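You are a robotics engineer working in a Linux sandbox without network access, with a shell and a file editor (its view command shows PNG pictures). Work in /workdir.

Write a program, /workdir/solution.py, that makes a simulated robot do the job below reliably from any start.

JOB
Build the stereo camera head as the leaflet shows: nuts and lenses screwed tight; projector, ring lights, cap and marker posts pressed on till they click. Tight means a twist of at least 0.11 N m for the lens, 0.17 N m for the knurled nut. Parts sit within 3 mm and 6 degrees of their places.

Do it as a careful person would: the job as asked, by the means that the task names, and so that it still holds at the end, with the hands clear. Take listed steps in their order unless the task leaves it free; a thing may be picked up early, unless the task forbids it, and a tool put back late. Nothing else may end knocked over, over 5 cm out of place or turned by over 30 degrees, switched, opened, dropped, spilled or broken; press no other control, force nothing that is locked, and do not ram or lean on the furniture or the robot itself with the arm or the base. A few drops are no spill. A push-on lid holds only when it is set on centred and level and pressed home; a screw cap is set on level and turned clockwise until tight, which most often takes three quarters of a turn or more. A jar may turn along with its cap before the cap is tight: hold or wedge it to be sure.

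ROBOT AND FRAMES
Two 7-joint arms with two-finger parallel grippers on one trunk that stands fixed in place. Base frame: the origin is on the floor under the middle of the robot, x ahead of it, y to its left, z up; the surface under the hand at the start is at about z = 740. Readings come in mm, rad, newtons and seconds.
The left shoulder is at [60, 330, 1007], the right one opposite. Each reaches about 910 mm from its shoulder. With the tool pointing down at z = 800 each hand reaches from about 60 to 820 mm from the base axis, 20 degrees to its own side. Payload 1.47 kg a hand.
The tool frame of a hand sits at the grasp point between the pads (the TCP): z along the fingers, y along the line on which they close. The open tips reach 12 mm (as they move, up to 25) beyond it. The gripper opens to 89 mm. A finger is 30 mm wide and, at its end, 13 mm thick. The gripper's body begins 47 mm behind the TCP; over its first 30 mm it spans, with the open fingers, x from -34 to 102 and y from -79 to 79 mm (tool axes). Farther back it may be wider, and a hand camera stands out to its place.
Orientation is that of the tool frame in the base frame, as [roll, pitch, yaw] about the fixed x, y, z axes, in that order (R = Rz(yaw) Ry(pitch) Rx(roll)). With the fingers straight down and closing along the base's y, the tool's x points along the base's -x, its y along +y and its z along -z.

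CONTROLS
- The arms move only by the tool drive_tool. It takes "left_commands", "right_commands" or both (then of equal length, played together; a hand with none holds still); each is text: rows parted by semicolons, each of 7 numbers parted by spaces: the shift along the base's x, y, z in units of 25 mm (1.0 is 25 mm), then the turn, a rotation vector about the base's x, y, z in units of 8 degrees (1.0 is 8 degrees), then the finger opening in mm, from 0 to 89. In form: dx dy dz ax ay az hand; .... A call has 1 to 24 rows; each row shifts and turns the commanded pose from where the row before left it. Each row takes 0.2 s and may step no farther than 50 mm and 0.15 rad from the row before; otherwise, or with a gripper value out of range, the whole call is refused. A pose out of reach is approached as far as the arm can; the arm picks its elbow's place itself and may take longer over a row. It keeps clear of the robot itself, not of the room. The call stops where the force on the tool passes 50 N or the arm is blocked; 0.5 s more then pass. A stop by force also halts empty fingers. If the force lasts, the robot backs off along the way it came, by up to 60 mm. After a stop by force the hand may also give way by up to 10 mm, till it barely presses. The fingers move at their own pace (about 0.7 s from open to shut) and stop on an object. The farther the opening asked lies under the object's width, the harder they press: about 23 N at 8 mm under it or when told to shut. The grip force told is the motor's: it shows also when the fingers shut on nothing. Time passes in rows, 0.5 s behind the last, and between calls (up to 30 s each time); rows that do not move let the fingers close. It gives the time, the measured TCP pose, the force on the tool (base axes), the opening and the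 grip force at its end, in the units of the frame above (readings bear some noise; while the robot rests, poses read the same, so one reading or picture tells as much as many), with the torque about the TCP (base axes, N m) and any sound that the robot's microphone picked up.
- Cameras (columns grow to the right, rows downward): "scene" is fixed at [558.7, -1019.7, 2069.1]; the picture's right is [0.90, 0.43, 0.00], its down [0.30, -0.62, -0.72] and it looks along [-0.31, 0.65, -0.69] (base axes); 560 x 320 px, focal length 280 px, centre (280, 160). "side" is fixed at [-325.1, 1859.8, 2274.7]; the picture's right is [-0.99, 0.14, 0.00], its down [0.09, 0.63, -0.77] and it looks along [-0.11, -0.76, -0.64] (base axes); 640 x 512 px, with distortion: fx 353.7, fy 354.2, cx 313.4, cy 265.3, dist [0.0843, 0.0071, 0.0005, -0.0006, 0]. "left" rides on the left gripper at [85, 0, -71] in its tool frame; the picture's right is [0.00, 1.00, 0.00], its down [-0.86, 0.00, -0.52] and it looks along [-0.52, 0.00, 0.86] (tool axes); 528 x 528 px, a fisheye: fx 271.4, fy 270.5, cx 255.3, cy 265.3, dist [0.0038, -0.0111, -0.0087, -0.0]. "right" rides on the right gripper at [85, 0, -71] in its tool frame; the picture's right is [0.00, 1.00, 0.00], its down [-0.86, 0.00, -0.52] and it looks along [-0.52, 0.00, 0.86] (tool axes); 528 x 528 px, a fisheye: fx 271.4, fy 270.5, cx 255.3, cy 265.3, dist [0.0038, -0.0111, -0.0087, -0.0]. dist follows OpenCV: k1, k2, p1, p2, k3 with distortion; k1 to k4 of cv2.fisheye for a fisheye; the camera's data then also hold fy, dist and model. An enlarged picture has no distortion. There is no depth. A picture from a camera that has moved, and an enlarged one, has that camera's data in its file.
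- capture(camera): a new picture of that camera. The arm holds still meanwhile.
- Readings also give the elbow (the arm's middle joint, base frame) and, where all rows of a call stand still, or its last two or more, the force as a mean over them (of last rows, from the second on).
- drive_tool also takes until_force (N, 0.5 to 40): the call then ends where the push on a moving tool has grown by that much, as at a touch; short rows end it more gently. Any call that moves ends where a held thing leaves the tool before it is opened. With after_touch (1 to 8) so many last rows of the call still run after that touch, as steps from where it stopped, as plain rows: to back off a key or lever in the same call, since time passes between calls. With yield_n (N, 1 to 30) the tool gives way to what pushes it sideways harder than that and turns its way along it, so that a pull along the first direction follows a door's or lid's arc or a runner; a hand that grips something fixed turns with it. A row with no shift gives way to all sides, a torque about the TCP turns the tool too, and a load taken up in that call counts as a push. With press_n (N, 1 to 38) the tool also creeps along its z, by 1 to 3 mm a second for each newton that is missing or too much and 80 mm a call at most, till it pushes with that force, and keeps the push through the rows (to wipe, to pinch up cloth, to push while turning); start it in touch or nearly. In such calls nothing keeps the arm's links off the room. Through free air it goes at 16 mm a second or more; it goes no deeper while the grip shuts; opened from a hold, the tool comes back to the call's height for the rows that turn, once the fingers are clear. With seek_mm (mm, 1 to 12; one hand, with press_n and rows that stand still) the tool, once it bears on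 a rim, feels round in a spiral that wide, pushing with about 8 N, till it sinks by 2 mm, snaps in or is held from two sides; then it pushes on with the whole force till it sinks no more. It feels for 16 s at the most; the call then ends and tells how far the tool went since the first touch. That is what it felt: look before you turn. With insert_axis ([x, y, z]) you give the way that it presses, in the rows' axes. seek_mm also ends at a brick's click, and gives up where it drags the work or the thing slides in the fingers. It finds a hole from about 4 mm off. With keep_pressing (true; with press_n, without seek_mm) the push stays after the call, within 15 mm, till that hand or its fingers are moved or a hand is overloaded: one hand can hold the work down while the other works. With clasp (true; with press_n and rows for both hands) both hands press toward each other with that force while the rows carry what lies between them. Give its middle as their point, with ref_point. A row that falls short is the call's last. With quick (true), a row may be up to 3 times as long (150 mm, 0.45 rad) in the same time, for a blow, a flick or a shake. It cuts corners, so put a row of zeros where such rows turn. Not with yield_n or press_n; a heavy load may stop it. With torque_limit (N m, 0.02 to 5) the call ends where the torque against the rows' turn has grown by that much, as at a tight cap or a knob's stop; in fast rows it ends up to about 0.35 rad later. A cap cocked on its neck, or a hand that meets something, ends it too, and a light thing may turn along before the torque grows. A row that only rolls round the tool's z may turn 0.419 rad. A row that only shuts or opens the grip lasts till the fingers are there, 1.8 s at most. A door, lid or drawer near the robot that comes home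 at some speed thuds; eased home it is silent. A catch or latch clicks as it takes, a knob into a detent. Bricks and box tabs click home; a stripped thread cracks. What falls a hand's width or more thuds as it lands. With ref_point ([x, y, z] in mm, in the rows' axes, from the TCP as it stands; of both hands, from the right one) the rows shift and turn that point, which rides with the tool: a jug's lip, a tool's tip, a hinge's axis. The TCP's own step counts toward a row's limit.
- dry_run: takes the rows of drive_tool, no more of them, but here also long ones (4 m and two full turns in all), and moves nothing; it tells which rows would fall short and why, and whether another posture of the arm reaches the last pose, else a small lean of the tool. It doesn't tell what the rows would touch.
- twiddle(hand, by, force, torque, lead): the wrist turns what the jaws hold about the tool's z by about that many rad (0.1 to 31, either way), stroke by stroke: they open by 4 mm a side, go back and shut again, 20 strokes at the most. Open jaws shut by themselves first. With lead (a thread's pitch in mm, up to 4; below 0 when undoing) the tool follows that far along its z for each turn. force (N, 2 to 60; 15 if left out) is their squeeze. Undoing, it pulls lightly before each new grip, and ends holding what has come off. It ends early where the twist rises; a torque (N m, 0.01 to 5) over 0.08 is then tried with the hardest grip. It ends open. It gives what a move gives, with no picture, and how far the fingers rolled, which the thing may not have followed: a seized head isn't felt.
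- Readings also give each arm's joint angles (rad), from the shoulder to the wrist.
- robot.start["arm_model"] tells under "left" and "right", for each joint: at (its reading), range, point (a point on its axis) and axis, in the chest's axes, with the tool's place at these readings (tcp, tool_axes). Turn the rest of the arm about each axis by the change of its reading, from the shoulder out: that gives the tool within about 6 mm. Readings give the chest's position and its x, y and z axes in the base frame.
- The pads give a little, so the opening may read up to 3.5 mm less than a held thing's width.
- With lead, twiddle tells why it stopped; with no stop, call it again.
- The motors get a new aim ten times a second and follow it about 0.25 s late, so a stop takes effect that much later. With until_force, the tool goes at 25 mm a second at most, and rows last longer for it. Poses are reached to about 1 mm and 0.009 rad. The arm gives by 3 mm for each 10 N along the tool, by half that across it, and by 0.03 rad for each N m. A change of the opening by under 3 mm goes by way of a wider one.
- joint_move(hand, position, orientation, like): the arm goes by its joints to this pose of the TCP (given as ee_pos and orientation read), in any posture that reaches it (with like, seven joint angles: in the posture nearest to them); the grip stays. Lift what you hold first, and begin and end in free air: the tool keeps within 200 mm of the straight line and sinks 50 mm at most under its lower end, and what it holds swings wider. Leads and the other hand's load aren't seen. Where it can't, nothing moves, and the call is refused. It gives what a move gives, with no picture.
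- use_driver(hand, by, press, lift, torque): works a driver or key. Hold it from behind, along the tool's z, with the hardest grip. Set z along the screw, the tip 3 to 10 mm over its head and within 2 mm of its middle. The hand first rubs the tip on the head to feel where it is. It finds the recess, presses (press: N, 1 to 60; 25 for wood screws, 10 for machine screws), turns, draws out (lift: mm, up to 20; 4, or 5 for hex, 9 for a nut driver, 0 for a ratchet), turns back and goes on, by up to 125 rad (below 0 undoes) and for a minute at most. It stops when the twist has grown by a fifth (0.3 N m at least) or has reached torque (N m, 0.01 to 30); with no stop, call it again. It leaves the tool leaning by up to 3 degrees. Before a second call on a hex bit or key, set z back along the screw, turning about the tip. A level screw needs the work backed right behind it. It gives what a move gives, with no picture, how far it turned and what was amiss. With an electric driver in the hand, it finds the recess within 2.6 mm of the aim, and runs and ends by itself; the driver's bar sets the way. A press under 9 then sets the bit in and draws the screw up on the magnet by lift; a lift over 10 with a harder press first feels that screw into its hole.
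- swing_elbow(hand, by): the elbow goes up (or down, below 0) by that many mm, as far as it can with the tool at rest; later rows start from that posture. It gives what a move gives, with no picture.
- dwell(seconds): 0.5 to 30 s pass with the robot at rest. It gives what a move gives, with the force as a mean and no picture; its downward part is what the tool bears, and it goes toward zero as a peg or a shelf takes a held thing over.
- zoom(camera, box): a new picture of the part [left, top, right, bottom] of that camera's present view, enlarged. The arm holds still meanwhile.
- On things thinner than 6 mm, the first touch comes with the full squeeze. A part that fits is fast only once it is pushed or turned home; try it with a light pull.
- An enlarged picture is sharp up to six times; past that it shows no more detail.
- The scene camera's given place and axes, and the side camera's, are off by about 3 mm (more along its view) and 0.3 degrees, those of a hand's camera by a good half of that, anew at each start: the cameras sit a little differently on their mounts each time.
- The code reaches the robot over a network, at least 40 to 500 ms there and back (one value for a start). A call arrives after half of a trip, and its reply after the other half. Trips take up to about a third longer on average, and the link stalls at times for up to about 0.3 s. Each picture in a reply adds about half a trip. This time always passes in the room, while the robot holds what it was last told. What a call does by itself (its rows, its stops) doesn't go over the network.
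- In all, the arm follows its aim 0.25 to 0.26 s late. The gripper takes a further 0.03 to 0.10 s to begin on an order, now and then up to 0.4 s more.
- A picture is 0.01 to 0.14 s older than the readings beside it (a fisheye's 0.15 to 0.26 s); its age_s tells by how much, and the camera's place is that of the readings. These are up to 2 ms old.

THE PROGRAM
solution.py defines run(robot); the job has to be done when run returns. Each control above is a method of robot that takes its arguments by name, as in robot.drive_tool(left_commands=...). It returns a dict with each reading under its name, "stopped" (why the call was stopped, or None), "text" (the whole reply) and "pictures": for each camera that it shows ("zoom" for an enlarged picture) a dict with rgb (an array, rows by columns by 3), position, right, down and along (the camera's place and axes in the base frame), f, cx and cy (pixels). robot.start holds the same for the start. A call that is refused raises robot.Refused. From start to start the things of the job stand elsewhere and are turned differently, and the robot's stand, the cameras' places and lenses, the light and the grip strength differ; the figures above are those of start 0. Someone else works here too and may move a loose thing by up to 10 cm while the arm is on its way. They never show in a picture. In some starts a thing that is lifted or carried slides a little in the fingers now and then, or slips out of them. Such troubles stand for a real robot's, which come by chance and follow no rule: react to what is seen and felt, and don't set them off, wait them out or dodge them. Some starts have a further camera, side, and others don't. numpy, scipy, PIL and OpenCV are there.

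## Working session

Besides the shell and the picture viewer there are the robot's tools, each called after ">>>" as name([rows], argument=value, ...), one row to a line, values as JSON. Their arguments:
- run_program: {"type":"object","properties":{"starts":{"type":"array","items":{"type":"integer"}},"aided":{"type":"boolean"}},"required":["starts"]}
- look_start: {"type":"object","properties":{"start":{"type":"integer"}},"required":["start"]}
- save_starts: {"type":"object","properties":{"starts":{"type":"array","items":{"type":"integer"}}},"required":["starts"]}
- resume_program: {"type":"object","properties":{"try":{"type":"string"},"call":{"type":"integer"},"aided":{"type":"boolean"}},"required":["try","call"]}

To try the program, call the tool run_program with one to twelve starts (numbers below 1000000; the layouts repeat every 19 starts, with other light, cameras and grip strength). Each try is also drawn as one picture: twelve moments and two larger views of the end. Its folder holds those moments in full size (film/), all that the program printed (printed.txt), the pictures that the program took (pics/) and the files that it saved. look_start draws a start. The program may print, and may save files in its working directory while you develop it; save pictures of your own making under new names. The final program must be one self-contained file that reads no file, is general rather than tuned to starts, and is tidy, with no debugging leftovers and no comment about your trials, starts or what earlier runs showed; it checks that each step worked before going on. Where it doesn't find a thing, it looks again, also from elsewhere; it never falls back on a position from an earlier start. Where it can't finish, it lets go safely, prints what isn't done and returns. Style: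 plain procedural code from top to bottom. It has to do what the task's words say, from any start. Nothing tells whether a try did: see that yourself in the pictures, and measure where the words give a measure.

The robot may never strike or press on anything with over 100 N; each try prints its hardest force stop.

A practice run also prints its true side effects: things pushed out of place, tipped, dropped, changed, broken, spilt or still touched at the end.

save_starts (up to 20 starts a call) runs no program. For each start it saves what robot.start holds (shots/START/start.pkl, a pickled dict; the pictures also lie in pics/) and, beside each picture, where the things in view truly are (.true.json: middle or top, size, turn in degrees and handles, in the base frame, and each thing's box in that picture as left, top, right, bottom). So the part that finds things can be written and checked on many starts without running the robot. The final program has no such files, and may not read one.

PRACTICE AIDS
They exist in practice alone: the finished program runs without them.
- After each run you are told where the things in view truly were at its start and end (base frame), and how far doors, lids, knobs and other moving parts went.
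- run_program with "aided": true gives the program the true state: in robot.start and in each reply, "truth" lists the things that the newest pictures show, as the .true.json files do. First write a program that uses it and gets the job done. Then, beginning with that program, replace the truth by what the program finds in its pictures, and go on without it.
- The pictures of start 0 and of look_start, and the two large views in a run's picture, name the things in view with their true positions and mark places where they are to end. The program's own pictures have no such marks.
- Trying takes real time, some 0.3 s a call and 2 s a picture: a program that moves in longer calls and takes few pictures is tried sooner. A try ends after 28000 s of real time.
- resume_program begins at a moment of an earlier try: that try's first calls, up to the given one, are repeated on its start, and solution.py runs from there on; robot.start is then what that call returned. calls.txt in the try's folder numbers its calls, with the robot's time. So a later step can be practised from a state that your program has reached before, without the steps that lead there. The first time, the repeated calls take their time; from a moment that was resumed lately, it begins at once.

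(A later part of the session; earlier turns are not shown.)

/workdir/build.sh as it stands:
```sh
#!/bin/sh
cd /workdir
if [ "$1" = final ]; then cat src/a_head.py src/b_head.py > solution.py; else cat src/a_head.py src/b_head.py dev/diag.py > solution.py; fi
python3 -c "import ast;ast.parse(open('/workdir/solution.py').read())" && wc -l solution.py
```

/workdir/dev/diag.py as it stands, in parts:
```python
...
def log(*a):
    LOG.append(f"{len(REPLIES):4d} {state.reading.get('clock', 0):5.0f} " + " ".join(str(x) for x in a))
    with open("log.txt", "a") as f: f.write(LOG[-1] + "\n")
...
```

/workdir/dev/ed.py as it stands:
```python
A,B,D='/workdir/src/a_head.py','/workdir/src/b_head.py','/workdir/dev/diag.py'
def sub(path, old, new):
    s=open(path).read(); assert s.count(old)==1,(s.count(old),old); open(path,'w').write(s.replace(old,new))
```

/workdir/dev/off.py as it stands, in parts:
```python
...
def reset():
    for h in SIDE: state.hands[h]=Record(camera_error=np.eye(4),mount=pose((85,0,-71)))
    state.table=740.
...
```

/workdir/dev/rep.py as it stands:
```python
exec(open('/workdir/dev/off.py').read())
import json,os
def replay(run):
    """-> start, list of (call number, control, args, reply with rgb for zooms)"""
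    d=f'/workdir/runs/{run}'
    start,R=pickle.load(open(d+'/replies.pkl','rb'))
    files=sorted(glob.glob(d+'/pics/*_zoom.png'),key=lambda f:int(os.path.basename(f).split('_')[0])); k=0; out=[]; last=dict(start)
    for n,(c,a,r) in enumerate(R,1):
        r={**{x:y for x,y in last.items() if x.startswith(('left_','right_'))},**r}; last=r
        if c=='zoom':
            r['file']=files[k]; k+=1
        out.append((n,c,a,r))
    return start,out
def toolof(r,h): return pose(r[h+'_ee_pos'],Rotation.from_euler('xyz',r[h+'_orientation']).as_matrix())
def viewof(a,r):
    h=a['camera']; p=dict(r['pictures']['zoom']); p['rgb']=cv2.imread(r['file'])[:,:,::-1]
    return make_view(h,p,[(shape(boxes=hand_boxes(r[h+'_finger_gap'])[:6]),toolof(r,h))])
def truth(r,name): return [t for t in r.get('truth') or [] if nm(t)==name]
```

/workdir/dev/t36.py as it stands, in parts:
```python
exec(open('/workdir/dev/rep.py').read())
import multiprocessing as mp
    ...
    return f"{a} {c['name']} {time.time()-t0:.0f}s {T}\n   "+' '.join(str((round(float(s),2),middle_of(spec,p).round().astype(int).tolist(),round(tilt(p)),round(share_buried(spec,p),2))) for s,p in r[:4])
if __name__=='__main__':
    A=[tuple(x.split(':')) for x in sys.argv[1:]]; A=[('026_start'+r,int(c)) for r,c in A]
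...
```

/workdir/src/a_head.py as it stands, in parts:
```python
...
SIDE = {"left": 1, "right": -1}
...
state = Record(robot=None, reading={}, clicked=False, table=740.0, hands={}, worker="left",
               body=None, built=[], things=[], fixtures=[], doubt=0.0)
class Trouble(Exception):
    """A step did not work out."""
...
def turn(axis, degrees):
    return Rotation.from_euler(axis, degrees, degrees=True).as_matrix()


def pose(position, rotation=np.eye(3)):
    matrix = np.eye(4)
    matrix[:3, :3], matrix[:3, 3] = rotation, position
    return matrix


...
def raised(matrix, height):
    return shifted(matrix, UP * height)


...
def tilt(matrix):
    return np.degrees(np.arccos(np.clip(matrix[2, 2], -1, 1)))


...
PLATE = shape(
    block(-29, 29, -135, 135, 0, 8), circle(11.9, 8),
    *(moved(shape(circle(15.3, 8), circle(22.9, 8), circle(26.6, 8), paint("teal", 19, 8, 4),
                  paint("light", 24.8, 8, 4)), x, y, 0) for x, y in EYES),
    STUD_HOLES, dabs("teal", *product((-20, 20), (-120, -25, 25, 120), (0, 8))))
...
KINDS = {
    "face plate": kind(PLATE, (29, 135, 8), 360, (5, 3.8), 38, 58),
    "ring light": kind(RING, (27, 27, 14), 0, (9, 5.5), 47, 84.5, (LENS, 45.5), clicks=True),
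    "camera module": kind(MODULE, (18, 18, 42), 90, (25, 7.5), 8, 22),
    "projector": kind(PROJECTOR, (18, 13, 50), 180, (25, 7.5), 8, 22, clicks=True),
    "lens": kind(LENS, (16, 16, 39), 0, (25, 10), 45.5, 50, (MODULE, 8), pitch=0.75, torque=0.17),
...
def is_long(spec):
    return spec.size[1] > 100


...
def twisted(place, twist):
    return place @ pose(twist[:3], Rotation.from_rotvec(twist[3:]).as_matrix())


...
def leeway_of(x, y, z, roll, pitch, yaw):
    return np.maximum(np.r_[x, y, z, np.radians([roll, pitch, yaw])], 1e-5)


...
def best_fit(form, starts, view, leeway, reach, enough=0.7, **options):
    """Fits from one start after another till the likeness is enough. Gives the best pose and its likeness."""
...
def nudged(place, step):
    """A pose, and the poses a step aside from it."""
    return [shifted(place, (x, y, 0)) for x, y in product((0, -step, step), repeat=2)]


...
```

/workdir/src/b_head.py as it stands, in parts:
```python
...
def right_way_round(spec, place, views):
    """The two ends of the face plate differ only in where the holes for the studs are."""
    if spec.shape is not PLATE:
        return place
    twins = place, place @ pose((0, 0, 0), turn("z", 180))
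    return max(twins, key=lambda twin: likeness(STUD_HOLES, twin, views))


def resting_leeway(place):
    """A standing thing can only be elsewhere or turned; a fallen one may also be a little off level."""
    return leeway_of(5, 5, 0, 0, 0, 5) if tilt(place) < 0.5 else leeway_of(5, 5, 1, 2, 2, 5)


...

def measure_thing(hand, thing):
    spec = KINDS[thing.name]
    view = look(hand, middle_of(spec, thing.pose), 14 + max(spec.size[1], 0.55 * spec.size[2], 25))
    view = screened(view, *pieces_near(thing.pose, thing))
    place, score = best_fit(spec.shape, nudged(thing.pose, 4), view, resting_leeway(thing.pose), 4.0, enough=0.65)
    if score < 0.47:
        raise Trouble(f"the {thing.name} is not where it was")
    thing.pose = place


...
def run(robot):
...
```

View /workdir/v/a.png

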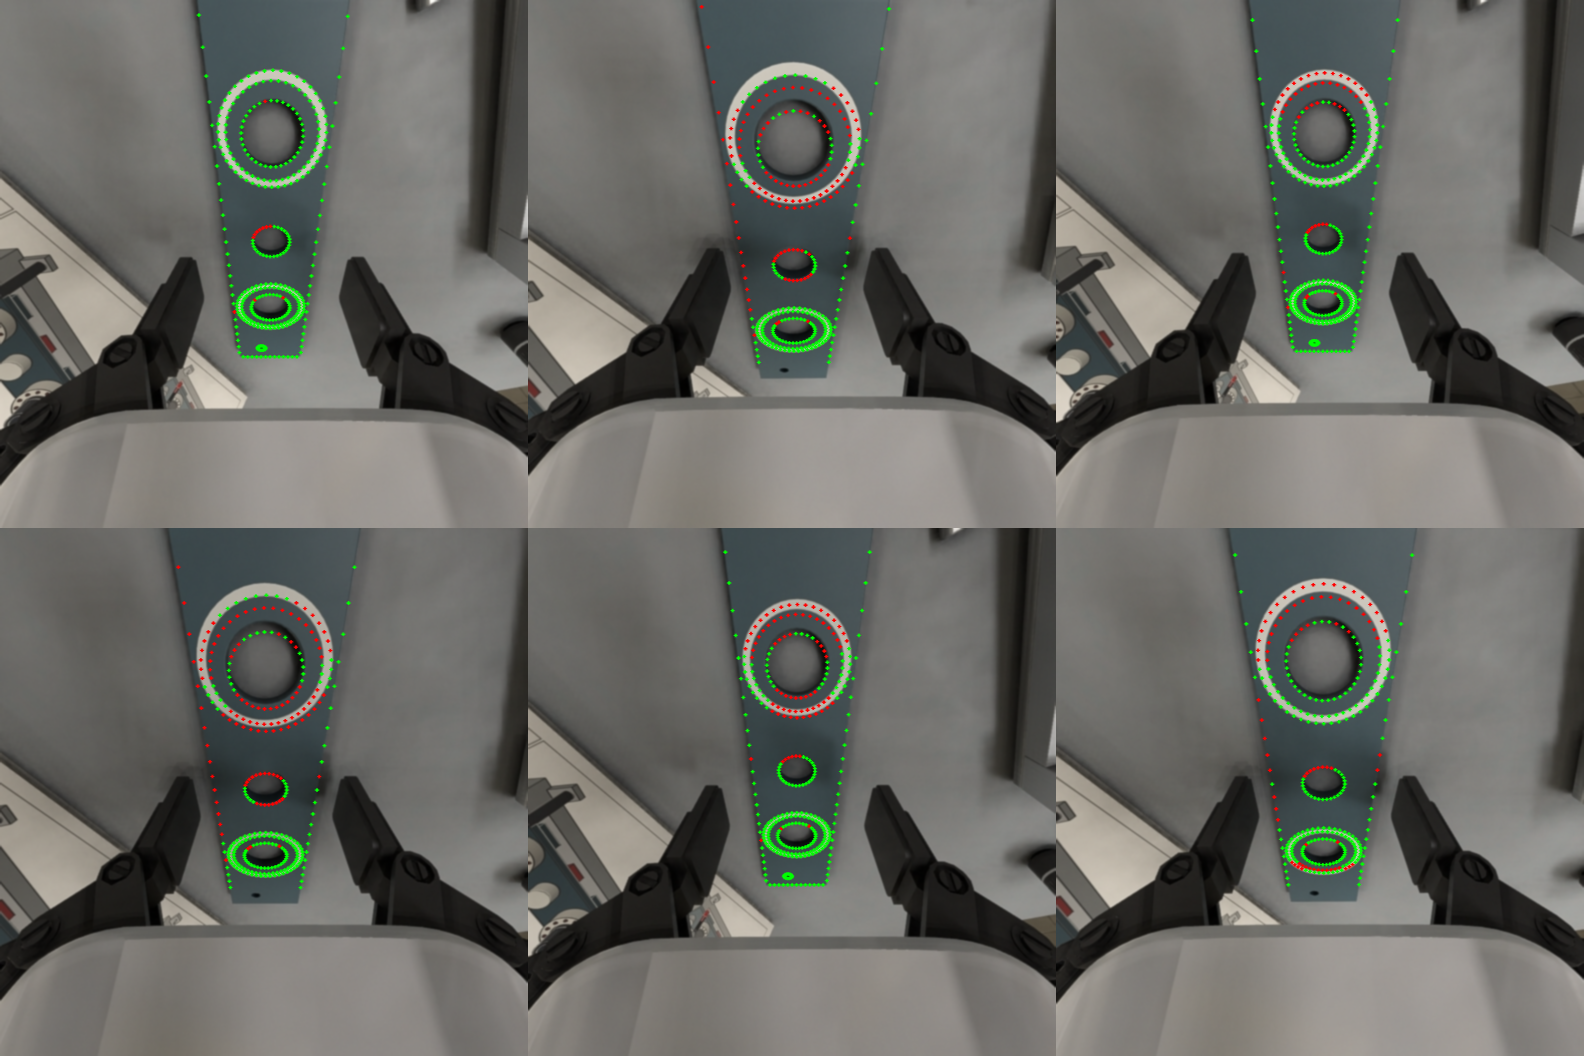

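```bash
cd /workdir; export OMP_NUM_THREADS=1 OPENBLAS_NUM_THREADS=1; cat > dev/t49.py <<'E'
exec(open('/workdir/dev/rep.py').read())
import re, multiprocessing as mp
def job(run):
    start,R=replay(run); reset(); L=open(f'/workdir/runs/{run}/log.txt').read().split('\n')
    cam=[l for l in L if ' cameras ' in l][0]; v=[float(x) for x in re.findall(r'-?\d+\.\d*',cam.split('cameras')[1])]
    for h,w in zip(SIDE,np.reshape(v,(2,6))): state.hands[h].camera_error=twisted(np.eye(4),w/[1,1,1,57.3,57.3,57.3])
    i=[k for k,l in enumerate(L) if '== face plate' in l][0]; j=[k for k,l in enumerate(L) if '== nut' in l][0]
    calls=[int(l.split()[0]) for l in L[i:j] if ' thing ' in l or 'plate is not where it was' in l][-4:]; out=[]
    for n,k,a,r in R:
        if k=='zoom' and n in calls:
            t=truth(r,'face plate')[0]; v=viewof(a,r); p0=pose((*t['centre'][:2],740),turn('z',t['yaw']+90))
            p,s=best_fit(PLATE,nudged(p0,4),v,leeway_of(5,5,0,0,0,5),4.0,enough=0.65)
            q,u=best_fit(PLATE,nudged(p0,4),v,leeway_of(5,5,2,0,0,5),4.0,enough=0.65)
            out.append(f"{s:.2f}>{u:.2f} {(p-p0)[:2,3].round(1)}{(q-p0)[:3,3].round(1)}")
    return run[-3:]+' '+' | '.join(out[-2:])
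if __name__=='__main__':
    runs=[os.path.basename(os.path.dirname(f)) for f in sorted(glob.glob('/workdir/runs/0[23][780]_*/replies.pkl')) if '020_' not in f]
    with mp.Pool(2) as P:
        for r in P.imap(job,runs): print(r,flush=True)
E
python3 dev/t49.py
```

```text
190 0.81>0.89 [ 0.4 -1.1][ 0.5 -1.4  0.8] | 0.85>0.85 [-0.  -1.7][-0.  -1.6 -0.2]
193 0.86>0.90 [0.4 0.5][0.5 0.1 0.8] | 0.62>0.88 [0.7 0.8][ 0.9 -0.2  1.5]
195 0.85>0.89 [-0.6 -0.3][-0.6 -0.6  0.6] | 0.80>0.87 [-0.7 -0.1][-0.7 -0.5  0.7]
197 0.82>0.92 [ 0.7 -1.3][ 1.  -0.7  0.8] | 0.66>0.88 [ 0.5 -1.6][ 0.9 -0.8  1.1]
198 0.87>0.92 [-0.2 -0.3][-0.1  0.   0.8] | 0.77>0.89 [-0.1 -0.8][-0.  -0.4  1. ]
199 0.83>0.89 [0.5 1.6][0.4 1.3 0.7] | 0.73>0.85 [0.6 1.9][0.5 1.5 0.8]
202 0.83>0.89 [-0.2  0.4][-0.  -0.   0.7] | 0.58>0.88 [-0.6  1.6][-0.3  0.6  1.4]
203 0.17>0.18 [-5.  -1.4][ 1.  -5.7  2.5] | 0.16>0.19 [ 5.5 -0.6][ 2.2  2.3 -1.7]
204 0.90>0.92 [0.1 0.1][0.1 0.4 0.4] | 0.88>0.89 [-0.2  0.5][-0.2  0.7  0.4]
205 0.87>0.89 [ 0.  -1.3][ 0.1 -1.6  0.5] | 0.79>0.87 [ 0.1 -0.6][ 0.1 -1.1  0.7]
206 0.89>0.91 [-0.8  0.1][-0.8  0.3  0.5] | 0.83>0.89 [-0.4 -0.1][-0.3  0.2  0.6]
207 0.90>0.90 [-0.6  0.5][-0.6  0.5  0. ] | 0.72>0.87 [-0.5  1.9][-0.5  0.8  0.9]
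210 0.90>0.92 [ 0.3 -1. ][ 0.3 -0.7  0.5] | 0.82>0.89 [ 0.5 -0.8][ 0.6 -0.4  0.6]
211 0.77>0.92 [-0.7  0.9][-0.6  0.2  1.1] | 0.63>0.91 [-0.9  0.8][-0.8  0.1  1.4]
213 0.84>0.89 [-1.2  1.3][-1.2  0.9  0.6] | 0.73>0.87 [-0.8  1.6][-0.8  1.   0.9]
215 0.85>0.92 [0.3 1.2][0.3 0.8 0.7] | 0.77>0.88 [0.1 1.1][0.1 0.7 0.8]
219 0.85>0.88 [-0.8  0.2][-0.8 -0.2  0.5] | 0.78>0.86 [-0.7  0.2][-0.7 -0.3  0.7]
220 0.87>0.91 [-0.1  1.7][-0.   1.3  0.6] | 0.68>0.86 [-0.1  1.8][-0.1  1.1  1. ]
227 0.81>0.92 [ 0.5 -0.8][ 0.5 -0.2  0.9] | 0.69>0.89 [ 0.5 -0.9][ 0.5 -0.1  1.1]
228 0.91>0.92 [-0.4  1.1][-0.4  0.9  0.6] | 0.83>0.89 [-0.1  1. ][-0.1  0.7  0.8]
231 0.82>0.87 [-0.9  1. ][-0.8  0.7  0.6] | 0.77>0.87 [-1.1  0.9][-0.9  0.6  0.9]
242 0.80>0.90 [ 1.1 -0.8][ 1.2 -0.3  0.9] | 0.67>0.88 [ 1.2 -0.9][ 1.3 -0.2  1.1]
245 0.77>0.82 [-0.4 -1.6][-0.3 -0.9  0.6] | 0.65>0.78 [-0.4 -2. ][-0.1 -0.9  0.8]
237 0.65>0.92 [0.2 2.5][-0.5  0.7  1.7] | 0.53>0.88 [-0.1  2.1][-0.5  0.9  1.8]
```

```bash
cd /workdir; cat > /tmp/e1.py <<'E'
exec(open('/workdir/dev/ed.py').read())
sub(B,'''def measure_thing(hand, thing):
    spec = KINDS[thing.name]
''','''def measure_thing(hand, thing):
    """Measures a part from close by. A long one shows even a small error in the camera's height,
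    which its fit has to allow for."""
    spec, leeway = KINDS[thing.name], resting_leeway(thing.pose)
''')
sub(B,'''    place, score = best_fit(spec.shape, nudged(thing.pose, 4), view, resting_leeway(thing.pose), 4.0, enough=0.65)
    if score < 0.47:
        raise Trouble(f"the {thing.name} is not where it was")
    thing.pose = place
''','''    slack = leeway_of(0, 0, 2 * is_long(spec), 0, 0, 0)
    place, score = best_fit(spec.shape, nudged(thing.pose, 4), view, leeway + slack, 4.0, enough=0.65)
    if score < 0.47:
        raise Trouble(f"the {thing.name} is not where it was")
    thing.pose = place if tilt(thing.pose) > 0.5 else raised(place, thing.pose[2, 3] - place[2, 3])
''')
E
python3 /tmp/e1.py; ./build.sh; grep "load\|entered\|pushed\|tight" runs/030_start237/log.txt | cut -c1-120 | tail -32
```

```text
1821 solution.py
 212   394   entered True
 216   400   pushed True
 234   422   load 0.78 slid [ 0.4 -0.3  0.9] [-1.3  0.1 -0. ] true-est [ 0.2 -0.4 -0.8] yaw -148.0 tilt 1
 239   429   entered True
 266   510   tight True calls 16
 283   530   load 0.75 slid [-0.4 -0.6  0.8] [-1.8 -1.4 -0. ] true-est [ 1.7 -2.1 -0.1] yaw 68.0 tilt 0
 287   536   entered True
 314   615   tight True calls 16
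 331   637   load 0.73 slid [0.4 0.1 0. ] [ 0.2 -0.3 -0. ] true-est [-0.2  0.4  0.3] yaw 117.0 tilt 1
 335   644   entered True
 355   696   tight True calls 8
 375   721   load 0.75 slid [-1.1 -0.2  0.6] [ 0.2  0.4 -0. ] true-est [ 1.1 -1.6 -1.2] yaw 19.0 tilt 0
 379   726   entered True
 401   783   tight True calls 10
 422   812   load 0.77 slid [ 0.2 -0.1  0.2] [-0.5  0.2 -0. ] true-est [-0.4  0.  -0.4] yaw -55.0 tilt 0
 426   818   entered True
 429   822   pushed True
 446   842   load 0.8 slid [ 0.7 -0.2  1. ] [-0.3 -0.1 -0. ] true-est [-0.4 -0.2 -0.4] yaw -67.0 tilt 0
 450   848   entered True
 453   853   pushed True
 471   875   load 0.8 slid [-0.6 -0.2  1.4] [ 0.2 -0.7  0. ] true-est [ 1.5 -1.3 -0.7] yaw -143.0 tilt 1
 474   880   entered True
 477   885   pushed True
 495   908   load 0.7 slid [-0.6  0.1 -0. ] [ 0.1  0.7 -0. ] true-est [-0.   1.   0.3] yaw 75.0 tilt 1
 497   912   entered True
 499   914   pushed True
 516   932   load 0.74 slid [ 0.3  0.4 -0.1] [0.4 0.  0. ] true-est [-0.5  0.4  0.8] yaw 76.0 tilt 0
 519   938   entered True
 520   939   pushed True
 538   960   load 0.75 slid [-0.  -0.9  0.4] [-0.5 -0.6 -0. ] true-est [ 1.5 -2.4 -0.1] yaw 105.0 tilt 0
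 541   965   entered True
 543   968   pushed True
```

>>> run_program(starts=[210,245,204,195,198,199,203,205,215,220], aided=true)

```text
start 210: the program ran to its end; ended at 1362 s after 629 calls; force stops 0; side effects: none; picture: runs/031_start210/film.png
truly, at the start (base frame, mm): face plate middle [696.0, -49.0, 744.0], turned -95.0 degrees; camera module middle [573.0, 181.0, 761.0], turned -66.0 degrees; camera module middle [539.0, -236.0, 761.0], turned -160.0 degrees; dot projector middle [388.0, 311.0, 765.0], turned 79.0 degrees; diffuser cap middle [450.0, -119.0, 746.0], turned 88.0 degrees; lens middle [619.0, 255.0, 759.0], turned -58.0 degrees; ring light middle [465.0, 245.0, 747.0], turned 0.0 degrees; knurled nut middle [763.0, 245.0, 748.0], turned 171.0 degrees; lens middle [569.0, -413.0, 759.0], turned -94.0 degrees; ring light middle [696.0, -261.0, 747.0], turned 68.0 degrees; knurled nut middle [459.0, -218.0, 748.0], turned 133.0 degrees; marker post middle [410.0, 50.0, 789.0], turned 90.0 degrees; marker post middle [410.0, -10.0, 789.0], turned 90.0 degrees; marker post middle [410.0, -70.0, 789.0], turned 90.0 degrees; stereo head body middle [545.0, -10.0, 767.0], turned -90.0 degrees; yellow plug middle [572.0, -508.0, 746.0], turned 0.0 degrees
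truly, at the end (base frame, mm): face plate middle [542.0, -13.0, 782.0], turned -90.0 degrees; camera module middle [543.0, 51.0, 769.0], turned -90.0 degrees; camera module middle [543.0, -77.0, 769.0], turned -90.0 degrees; dot projector middle [543.0, -12.0, 773.0], turned 90.0 degrees; diffuser cap middle [543.0, -12.0, 795.0], turned -166.0 degrees; lens middle [543.0, 51.0, 805.0], turned -72.0 degrees; ring light middle [542.0, 51.0, 794.0], turned -15.0 degrees; knurled nut middle [551.0, 108.0, 795.0], turned 87.0 degrees; lens middle [543.0, -77.0, 805.0], turned -63.0 degrees; ring light middle [542.0, -77.0, 794.0], turned 84.0 degrees; knurled nut middle [551.0, -132.0, 795.0], turned 110.0 degrees; marker post middle [493.0, 88.0, 789.0], turned 104.0 degrees; marker post middle [493.0, -122.0, 789.0], turned 179.0 degrees; marker post middle [593.0, -42.0, 789.0], turned 75.0 degrees; red plug middle [395.0, -518.0, 747.0], turned 0.0 degrees; white plug middle [484.0, -565.0, 746.0], turned 0.0 degrees
Trying again: the projector slipped out of the fingers.
Trying again: the marker post slipped out of the fingers.
Trying again: the marker post slipped out of the fingers.
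The stereo camera head is built.

start 245: the program ran to its end; ended at 1078 s after 499 calls; force stops 0; side effects: none; picture: runs/031_start245/film.png
truly, at the start (base frame, mm): face plate middle [761.0, -13.0, 744.0], turned 88.0 degrees; camera module middle [769.0, 210.0, 761.0], turned 7.0 degrees; camera module middle [651.0, -260.0, 761.0], turned -113.0 degrees; dot projector middle [469.0, 302.0, 765.0], turned -138.0 degrees; diffuser cap middle [478.0, -226.0, 746.0], turned 59.0 degrees; lens middle [661.0, 218.0, 759.0], turned 73.0 degrees; ring light middle [670.0, 350.0, 747.0], turned -48.0 degrees; knurled nut middle [545.0, 379.0, 748.0], turned -98.0 degrees; lens middle [670.0, -184.0, 759.0], turned 122.0 degrees; ring light middle [455.0, -107.0, 747.0], turned -84.0 degrees; knurled nut middle [495.0, -167.0, 748.0], turned 9.0 degrees; marker post middle [460.0, 100.0, 789.0], turned 90.0 degrees; marker post middle [460.0, 40.0, 789.0], turned 90.0 degrees; marker post middle [460.0, -20.0, 789.0], turned 90.0 degrees; stereo head body middle [595.0, 40.0, 767.0], turned -90.0 degrees; red plug middle [445.0, -468.0, 747.0], turned 0.0 degrees
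truly, at the end (base frame, mm): face plate middle [591.0, 40.0, 782.0], turned -88.0 degrees; camera module middle [589.0, 104.0, 769.0], turned -88.0 degrees; camera module middle [592.0, -24.0, 769.0], turned -87.0 degrees; dot projector middle [590.0, 40.0, 773.0], turned -88.0 degrees; diffuser cap middle [590.0, 40.0, 795.0], turned 90.0 degrees; lens middle [589.0, 104.0, 805.0], turned 59.0 degrees; ring light middle [589.0, 104.0, 794.0], turned -78.0 degrees; knurled nut middle [595.0, 160.0, 795.0], turned -161.0 degrees; lens middle [592.0, -24.0, 805.0], turned 140.0 degrees; ring light middle [593.0, -24.0, 794.0], turned -67.0 degrees; knurled nut middle [601.0, -80.0, 795.0], turned -20.0 degrees; marker post middle [537.0, 138.0, 789.0], turned 92.0 degrees; marker post middle [543.0, -71.0, 789.0], turned 76.0 degrees; marker post middle [641.0, 11.0, 789.0], turned 106.0 degrees; red plug middle [445.0, -468.0, 747.0], turned 0.0 degrees; white plug middle [534.0, -515.0, 746.0], turned 0.0 degrees
Trying again: the nut slipped out of the fingers.
The stereo camera head is built.

start 204: the program ran to its end; ended at 893 s after 471 calls; force stops 0; side effects: none; picture: runs/031_start204/film.png
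truly, at the start (base frame, mm): face plate middle [725.0, -26.0, 744.0], turned -87.0 degrees; camera module middle [486.0, 179.0, 761.0], turned 134.0 degrees; camera module middle [453.0, -282.0, 761.0], turned -118.0 degrees; dot projector middle [412.0, 222.0, 765.0], turned 180.0 degrees; diffuser cap middle [387.0, -168.0, 746.0], turned 119.0 degrees; lens middle [756.0, 195.0, 759.0], turned 3.0 degrees; ring light middle [611.0, 202.0, 747.0], turned -33.0 degrees; knurled nut middle [501.0, 342.0, 748.0], turned 11.0 degrees; lens middle [398.0, -362.0, 759.0], turned 82.0 degrees; ring light middle [704.0, -257.0, 747.0], turned 109.0 degrees; knurled nut middle [470.0, -222.0, 748.0], turned -145.0 degrees; marker post middle [410.0, 50.0, 789.0], turned 90.0 degrees; marker post middle [410.0, -10.0, 789.0], turned 90.0 degrees; marker post middle [410.0, -70.0, 789.0], turned 90.0 degrees; stereo head body middle [545.0, -10.0, 767.0], turned -90.0 degrees; red plug middle [395.0, -518.0, 747.0], turned 0.0 degrees
truly, at the end (base frame, mm): face plate middle [541.0, -15.0, 782.0], turned -90.0 degrees; camera module middle [541.0, 48.0, 769.0], turned 90.0 degrees; camera module middle [540.0, -79.0, 769.0], turned -89.0 degrees; dot projector middle [541.0, -15.0, 773.0], turned 90.0 degrees; diffuser cap middle [541.0, -15.0, 795.0], turned 119.0 degrees; lens middle [541.0, 48.0, 805.0], turned -58.0 degrees; ring light middle [542.0, 49.0, 794.0], turned -49.0 degrees; knurled nut middle [549.0, 105.0, 795.0], turned -40.0 degrees; lens middle [540.0, -79.0, 805.0], turned 114.0 degrees; ring light middle [541.0, -79.0, 794.0], turned 124.0 degrees; knurled nut middle [548.0, -135.0, 795.0], turned -152.0 degrees; marker post middle [491.0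, 85.0, 789.0], turned 105.0 degrees; marker post middle [490.0, -125.0, 789.0], turned 74.0 degrees; marker post middle [590.0, -45.0, 789.0], turned 75.0 degrees; red plug middle [395.0, -518.0, 747.0], turned 0.0 degrees; white plug middle [484.0, -565.0, 746.0], turned 0.0 degrees
The stereo camera head is built.

start 195: the program ran to its end; ended at 959 s after 495 calls; force stops 0; side effects: none; picture: runs/031_start195/film.png
truly, at the start (base frame, mm): face plate middle [622.0, 176.0, 744.0], turned -96.0 degrees; camera module middle [700.0, 353.0, 761.0], turned -113.0 degrees; camera module middle [347.0, -288.0, 761.0], turned 155.0 degrees; dot projector middle [451.0, 379.0, 765.0], turned -25.0 degrees; diffuser cap middle [485.0, -110.0, 746.0], turned 131.0 degrees; lens middle [394.0, 215.0, 759.0], turned -153.0 degrees; ring light middle [403.0, 301.0, 747.0], turned 55.0 degrees; knurled nut middle [469.0, 302.0, 748.0], turned 180.0 degrees; lens middle [409.0, -145.0, 759.0], turned 107.0 degrees; ring light middle [566.0, -110.0, 747.0], turned -157.0 degrees; knurled nut middle [445.0, -201.0, 748.0], turned -148.0 degrees; marker post middle [360.0, 150.0, 789.0], turned 90.0 degrees; marker post middle [360.0, 90.0, 789.0], turned 90.0 degrees; marker post middle [360.0, 30.0, 789.0], turned 90.0 degrees; stereo head body middle [495.0, 90.0, 767.0], turned -90.0 degrees
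truly, at the end (base frame, mm): face plate middle [490.0, 83.0, 782.0], turned -90.0 degrees; camera module middle [490.0, 147.0, 769.0], turned -180.0 degrees; camera module middle [490.0, 19.0, 769.0], turned -179.0 degrees; dot projector middle [490.0, 83.0, 773.0], turned -90.0 degrees; diffuser cap middle [490.0, 83.0, 795.0], turned 145.0 degrees; lens middle [490.0, 147.0, 805.0], turned -154.0 degrees; ring light middle [491.0, 147.0, 794.0], turned 36.0 degrees; knurled nut middle [498.0, 203.0, 795.0], turned 137.0 degrees; lens middle [490.0, 19.0, 805.0], turned 123.0 degrees; ring light middle [490.0, 19.0, 794.0], turned -137.0 degrees; knurled nut middle [497.0, -37.0, 795.0], turned -149.0 degrees; marker post middle [440.0, 183.0, 789.0], turned 89.0 degrees; marker post middle [439.0, -27.0, 789.0], turned 90.0 degrees; marker post middle [540.0, 53.0, 789.0], turned 105.0 degrees; red plug middle [345.0, -418.0, 747.0], turned 0.0 degrees; white plug middle [434.0, -465.0, 746.0], turned 0.0 degrees
Trying again: the ring light slipped out of the fingers.
The stereo camera head is built.

start 198: the program ran to its end; ended at 1436 s after 700 calls; force stops 0; side effects: none; picture: runs/031_start198/film.png
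truly, at the start (base frame, mm): face plate middle [737.0, -101.0, 744.0], turned -96.0 degrees; camera module middle [409.0, 231.0, 761.0], turned 85.0 degrees; camera module middle [393.0, -228.0, 761.0], turned -54.0 degrees; dot projector middle [441.0, 312.0, 765.0], turned -143.0 degrees; diffuser cap middle [649.0, -7.0, 746.0], turned 154.0 degrees; lens middle [503.0, 298.0, 759.0], turned 47.0 degrees; ring light middle [696.0, 165.0, 747.0], turned -83.0 degrees; knurled nut middle [526.0, 351.0, 748.0], turned -87.0 degrees; lens middle [476.0, -345.0, 759.0], turned -49.0 degrees; ring light middle [424.0, -100.0, 747.0], turned -8.0 degrees; knurled nut middle [451.0, -163.0, 748.0], turned 88.0 degrees; marker post middle [410.0, 100.0, 789.0], turned 90.0 degrees; marker post middle [410.0, 40.0, 789.0], turned 90.0 degrees; marker post middle [410.0, -20.0, 789.0], turned 90.0 degrees; stereo head body middle [545.0, 40.0, 767.0], turned -90.0 degrees
truly, at the end (base frame, mm): face plate middle [540.0, 39.0, 782.0], turned -90.0 degrees; camera module middle [539.0, 102.0, 769.0], turned 92.0 degrees; camera module middle [540.0, -25.0, 769.0], turned 2.0 degrees; dot projector middle [539.0, 38.0, 773.0], turned -89.0 degrees; diffuser cap middle [539.0, 38.0, 795.0], turned 154.0 degrees; lens middle [539.0, 102.0, 805.0], turned 42.0 degrees; ring light middle [540.0, 103.0, 794.0], turned -88.0 degrees; knurled nut middle [546.0, 159.0, 795.0], turned -109.0 degrees; lens middle [540.0, -25.0, 805.0], turned -17.0 degrees; ring light middle [541.0, -25.0, 794.0], turned 7.0 degrees; knurled nut middle [549.0, -81.0, 795.0], turned -16.0 degrees; marker post middle [488.0, 138.0, 789.0], turned 106.0 degrees; marker post middle [491.0,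 -72.0, 789.0], turned 75.0 degrees; marker post middle [590.0, 9.0, 789.0], turned 75.0 degrees; red plug middle [395.0, -468.0, 747.0], turned 0.0 degrees; white plug middle [484.0, -515.0, 746.0], turned 0.0 degrees
Trying again: the nut slipped out of the fingers.
Trying again: the nut slipped out of the fingers.
Trying again: the lens is not where it was.
Trying again: the ring light slipped out of the fingers.
The stereo camera head is built.

start 199: the program ran to its end; ended at 1157 s after 544 calls; force stops 0; side effects: none; picture: runs/031_start199/film.png
truly, at the start (base frame, mm): face plate middle [706.0, 96.0, 744.0], turned -115.0 degrees; camera module middle [719.0, 297.0, 761.0], turned -143.0 degrees; camera module middle [779.0, -239.0, 761.0], turned 85.0 degrees; dot projector middle [409.0, 247.0, 765.0], turned -8.0 degrees; diffuser cap middle [474.0, -215.0, 746.0], turned -85.0 degrees; lens middle [544.0, 282.0, 759.0], turned 31.0 degrees; ring light middle [380.0, 172.0, 747.0], turned -173.0 degrees; knurled nut middle [631.0, 298.0, 748.0], turned 82.0 degrees; lens middle [513.0, -148.0, 759.0], turned 114.0 degrees; ring light middle [461.0, -355.0, 747.0], turned -97.0 degrees; knurled nut middle [418.0, -247.0, 748.0], turned -163.0 degrees; marker post middle [410.0, 100.0, 789.0], turned 90.0 degrees; marker post middle [410.0, 40.0, 789.0], turned 90.0 degrees; marker post middle [410.0, -20.0, 789.0], turned 90.0 degrees; stereo head body middle [545.0, 40.0, 767.0], turned -90.0 degrees
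truly, at the end (base frame, mm): face plate middle [544.0, 41.0, 782.0], turned -90.0 degrees; camera module middle [544.0, 105.0, 769.0], turned -179.0 degrees; camera module middle [544.0, -23.0, 769.0], turned -178.0 degrees; dot projector middle [544.0, 41.0, 773.0], turned -90.0 degrees; diffuser cap middle [544.0, 41.0, 795.0], turned -55.0 degrees; lens middle [544.0, 105.0, 805.0], turned 20.0 degrees; ring light middle [543.0, 105.0, 794.0], turned -143.0 degrees; knurled nut middle [552.0, 161.0, 795.0], turned 48.0 degrees; lens middle [544.0, -23.0, 805.0], turned 128.0 degrees; ring light middle [544.0, -23.0, 794.0], turned -61.0 degrees; knurled nut middle [552.0, -79.0, 795.0], turned 176.0 degrees; marker post middle [494.0, 141.0, 789.0], turned 105.0 degrees; marker post middle [494.0, -69.0, 789.0], turned 75.0 degrees; marker post middle [594.0, 11.0, 789.0], turned 91.0 degrees; red plug middle [395.0, -468.0, 747.0], turned 0.0 degrees; white plug middle [484.0, -515.0, 746.0], turned 0.0 degrees
Trying again: the nut is not where it was.
Trying again: the lens slipped out of the fingers.
Trying again: the ring light slipped out of the fingers.
The stereo camera head is built.

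start 203: the program ran to its end; ended at 899 s after 476 calls; force stops 0; side effects: none; picture: runs/031_start203/film.png
truly, at the start (base frame, mm): face plate middle [679.0, 55.0, 744.0], turned 101.0 degrees; camera module middle [416.0, 315.0, 761.0], turned 40.0 degrees; camera module middle [617.0, -334.0, 761.0], turned 173.0 degrees; dot projector middle [524.0, 234.0, 765.0], turned 95.0 degrees; diffuser cap middle [732.0, -146.0, 746.0], turned 67.0 degrees; lens middle [590.0, 250.0, 759.0], turned 82.0 degrees; ring light middle [589.0, 322.0, 747.0], turned -79.0 degrees; knurled nut middle [467.0, 256.0, 748.0], turned 133.0 degrees; lens middle [573.0, -204.0, 759.0], turned 136.0 degrees; ring light middle [686.0, -222.0, 747.0], turned -61.0 degrees; knurled nut middle [419.0, -190.0, 748.0], turned -14.0 degrees; marker post middle [410.0, 100.0, 789.0], turned 90.0 degrees; marker post middle [410.0, 40.0, 789.0], turned 90.0 degrees; marker post middle [410.0, -20.0, 789.0], turned 90.0 degrees; stereo head body middle [545.0, 40.0, 767.0], turned -90.0 degrees
truly, at the end (base frame, mm): face plate middle [544.0, 34.0, 782.0], turned -91.0 degrees; camera module middle [545.0, 99.0, 769.0], turned 0.0 degrees; camera module middle [541.0, -29.0, 769.0], turned 180.0 degrees; dot projector middle [543.0, 35.0, 773.0], turned 89.0 degrees; diffuser cap middle [543.0, 35.0, 795.0], turned 140.0 degrees; lens middle [545.0, 99.0, 805.0], turned 67.0 degrees; ring light middle [546.0, 98.0, 794.0], turned -115.0 degrees; knurled nut middle [554.0, 155.0, 795.0], turned 97.0 degrees; lens middle [541.0, -29.0, 805.0], turned 165.0 degrees; ring light middle [542.0, -30.0, 794.0], turned -33.0 degrees; knurled nut middle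 [548.0, -85.0, 795.0], turned -40.0 degrees; marker post middle [496.0, 136.0, 789.0], turned 103.0 degrees; marker post middle [490.0, -74.0, 789.0], turned 73.0 degrees; marker post middle [592.0, 4.0, 789.0], turned 88.0 degrees; red plug middle [395.0, -468.0, 747.0], turned 0.0 degrees; white plug middle [484.0, -515.0, 746.0], turned 0.0 degrees
The stereo camera head is built.

start 205: the program ran to its end; ended at 804 s after 441 calls; force stops 0; side effects: none; picture: runs/031_start205/film.png
truly, at the start (base frame, mm): face plate middle [688.0, 76.0, 744.0], turned -96.0 degrees; camera module middle [514.0, 275.0, 761.0], turned -158.0 degrees; camera module middle [618.0, -326.0, 761.0], turned 49.0 degrees; dot projector middle [437.0, -155.0, 765.0], turned 82.0 degrees; diffuser cap middle [569.0, -219.0, 746.0], turned -77.0 degrees; lens middle [419.0, 244.0, 759.0], turned -106.0 degrees; ring light middle [432.0, 352.0, 747.0], turned 10.0 degrees; knurled nut middle [586.0, 291.0, 748.0], turned 168.0 degrees; lens middle [740.0, -252.0, 759.0], turned 15.0 degrees; ring light middle [599.0, -150.0, 747.0], turned 70.0 degrees; knurled nut middle [621.0, -249.0, 748.0], turned -95.0 degrees; marker post middle [410.0, 100.0, 789.0], turned 90.0 degrees; marker post middle [410.0, 40.0, 789.0], turned 90.0 degrees; marker post middle [410.0, -20.0, 789.0], turned 90.0 degrees; stereo head body middle [545.0, 40.0, 767.0], turned -90.0 degrees; red plug middle [395.0, -468.0, 747.0], turned 0.0 degrees
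truly, at the end (base frame, mm): face plate middle [544.0, 39.0, 782.0], turned -91.0 degrees; camera module middle [545.0, 103.0, 769.0], turned -179.0 degrees; camera module middle [544.0, -25.0, 769.0], turned 90.0 degrees; dot projector middle [544.0, 39.0, 773.0], turned 89.0 degrees; diffuser cap middle [544.0, 39.0, 795.0], turned -48.0 degrees; lens middle [545.0, 103.0, 805.0], turned -118.0 degrees; ring light middle [545.0, 103.0, 794.0], turned -20.0 degrees; knurled nut middle [554.0, 159.0, 795.0], turned 131.0 degrees; lens middle [544.0, -25.0, 805.0], turned 30.0 degrees; ring light middle [543.0, -25.0, 794.0], turned 83.0 degrees; knurled nut middle [551.0, -81.0, 795.0], turned -99.0 degrees; marker post middle [496.0, 140.0, 789.0], turned 104.0 degrees; marker post middle [493.0, -70.0, 789.0], turned 75.0 degrees; marker post middle [594.0, 9.0, 789.0], turned 90.0 degrees; red plug middle [395.0, -468.0, 747.0], turned 0.0 degrees; white plug middle [484.0, -515.0, 746.0], turned 0.0 degrees
The stereo camera head is built.

start 215: the program ran to its end; ended at 846 s after 470 calls; force stops 0; side effects: none; picture: runs/031_start215/film.png
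truly, at the start (base frame, mm): face plate middle [668.0, 57.0, 744.0], turned -95.0 degrees; camera module middle [461.0, 201.0, 761.0], turned -96.0 degrees; camera module middle [602.0, -204.0, 761.0], turned 87.0 degrees; dot projector middle [611.0, 332.0, 765.0], turned 83.0 degrees; diffuser cap middle [592.0, 46.0, 746.0], turned 71.0 degrees; lens middle [541.0, 282.0, 759.0], turned -58.0 degrees; ring light middle [627.0, 254.0, 747.0], turned -135.0 degrees; knurled nut middle [378.0, 189.0, 748.0], turned -64.0 degrees; lens middle [622.0, -272.0, 759.0], turned -144.0 degrees; ring light middle [493.0, -258.0, 747.0], turned -69.0 degrees; knurled nut middle [332.0, -388.0, 748.0], turned -172.0 degrees; marker post middle [360.0, 50.0, 789.0], turned 90.0 degrees; marker post middle [360.0, -10.0, 789.0], turned 90.0 degrees; marker post middle [360.0, -70.0, 789.0], turned 90.0 degrees; stereo head body middle [495.0, -10.0, 767.0], turned -90.0 degrees; leaflet middle [846.0, 32.0, 873.0], turned -96.0 degrees
truly, at the end (base frame, mm): face plate middle [493.0, -17.0, 782.0], turned -89.0 degrees; camera module middle [493.0, 48.0, 769.0], turned -88.0 degrees; camera module middle [494.0, -80.0, 769.0], turned 91.0 degrees; dot projector middle [493.0, -16.0, 773.0], turned 90.0 degrees; diffuser cap middle [493.0, -16.0, 795.0], turned 42.0 degrees; lens middle [493.0, 48.0, 805.0], turned -85.0 degrees; ring light middle [492.0, 47.0, 794.0], turned -164.0 degrees; knurled nut middle [500.0, 104.0, 795.0], turned -91.0 degrees; lens middle [494.0, -80.0, 805.0], turned -119.0 degrees; ring light middle [494.0, -81.0, 794.0], turned -53.0 degrees; knurled nut middle [502.0, -136.0, 795.0], turned -165.0 degrees; marker post middle [443.0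, 84.0, 789.0], turned 90.0 degrees; marker post middle [444.0, -126.0, 789.0], turned 76.0 degrees; marker post middle [543.0, -46.0, 789.0], turned 76.0 degrees; red plug middle [345.0, -518.0, 747.0], turned 0.0 degrees; white plug middle [434.0, -565.0, 746.0], turned 0.0 degrees
Trying again: the lens is not where it was.
The stereo camera head is built.

start 220: the program ran to its end; ended at 868 s after 513 calls; force stops 0; side effects: none; picture: runs/031_start220/film.png
truly, at the start (base frame, mm): face plate middle [669.0, 27.0, 744.0], turned -87.0 degrees; camera module middle [680.0, 366.0, 761.0], turned 46.0 degrees; camera module middle [344.0, -295.0, 761.0], turned -12.0 degrees; dot projector middle [378.0, 177.0, 765.0], turned 28.0 degrees; diffuser cap middle [308.0, -130.0, 746.0], turned -133.0 degrees; lens middle [484.0, 252.0, 759.0], turned -85.0 degrees; ring light middle [624.0, 234.0, 747.0], turned 94.0 degrees; knurled nut middle [522.0, 322.0, 748.0], turned 25.0 degrees; lens middle [485.0, -212.0, 759.0], turned -57.0 degrees; ring light middle [403.0, -152.0, 747.0], turned -91.0 degrees; knurled nut middle [585.0, -226.0, 748.0], turned 49.0 degrees; marker post middle [360.0, 100.0, 789.0], turned 90.0 degrees; marker post middle [360.0, 40.0, 789.0], turned 90.0 degrees; marker post middle [360.0, -20.0, 789.0], turned 90.0 degrees; stereo head body middle [495.0, 40.0, 767.0], turned -90.0 degrees; yellow plug middle [522.0, -458.0, 746.0], turned 0.0 degrees
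truly, at the end (base frame, mm): face plate middle [495.0, 41.0, 782.0], turned -90.0 degrees; camera module middle [494.0, 105.0, 769.0], turned 1.0 degrees; camera module middle [494.0, -23.0, 769.0], turned 1.0 degrees; dot projector middle [494.0, 41.0, 773.0], turned 90.0 degrees; diffuser cap middle [494.0, 41.0, 795.0], turned -134.0 degrees; lens middle [494.0, 105.0, 805.0], turned -96.0 degrees; ring light middle [495.0, 105.0, 794.0], turned 78.0 degrees; knurled nut middle [502.0, 161.0, 795.0], turned -31.0 degrees; lens middle [494.0, -23.0, 805.0], turned -27.0 degrees; ring light middle [495.0, -23.0, 794.0], turned -76.0 degrees; knurled nut middle [502.0, -79.0, 795.0], turned 48.0 degrees; marker post middle [444.0, 141.0, 789.0], turned 104.0 degrees; marker post middle [444.0, -69.0, 789.0], turned 75.0 degrees; marker post middle [544.0, 11.0, 789.0], turned 90.0 degrees; red plug middle [345.0, -468.0, 747.0], turned 0.0 degrees; white plug middle [434.0, -515.0, 746.0], turned 0.0 degrees
Trying again: the lens hangs askew in the fingers.
The stereo camera head is built.
```

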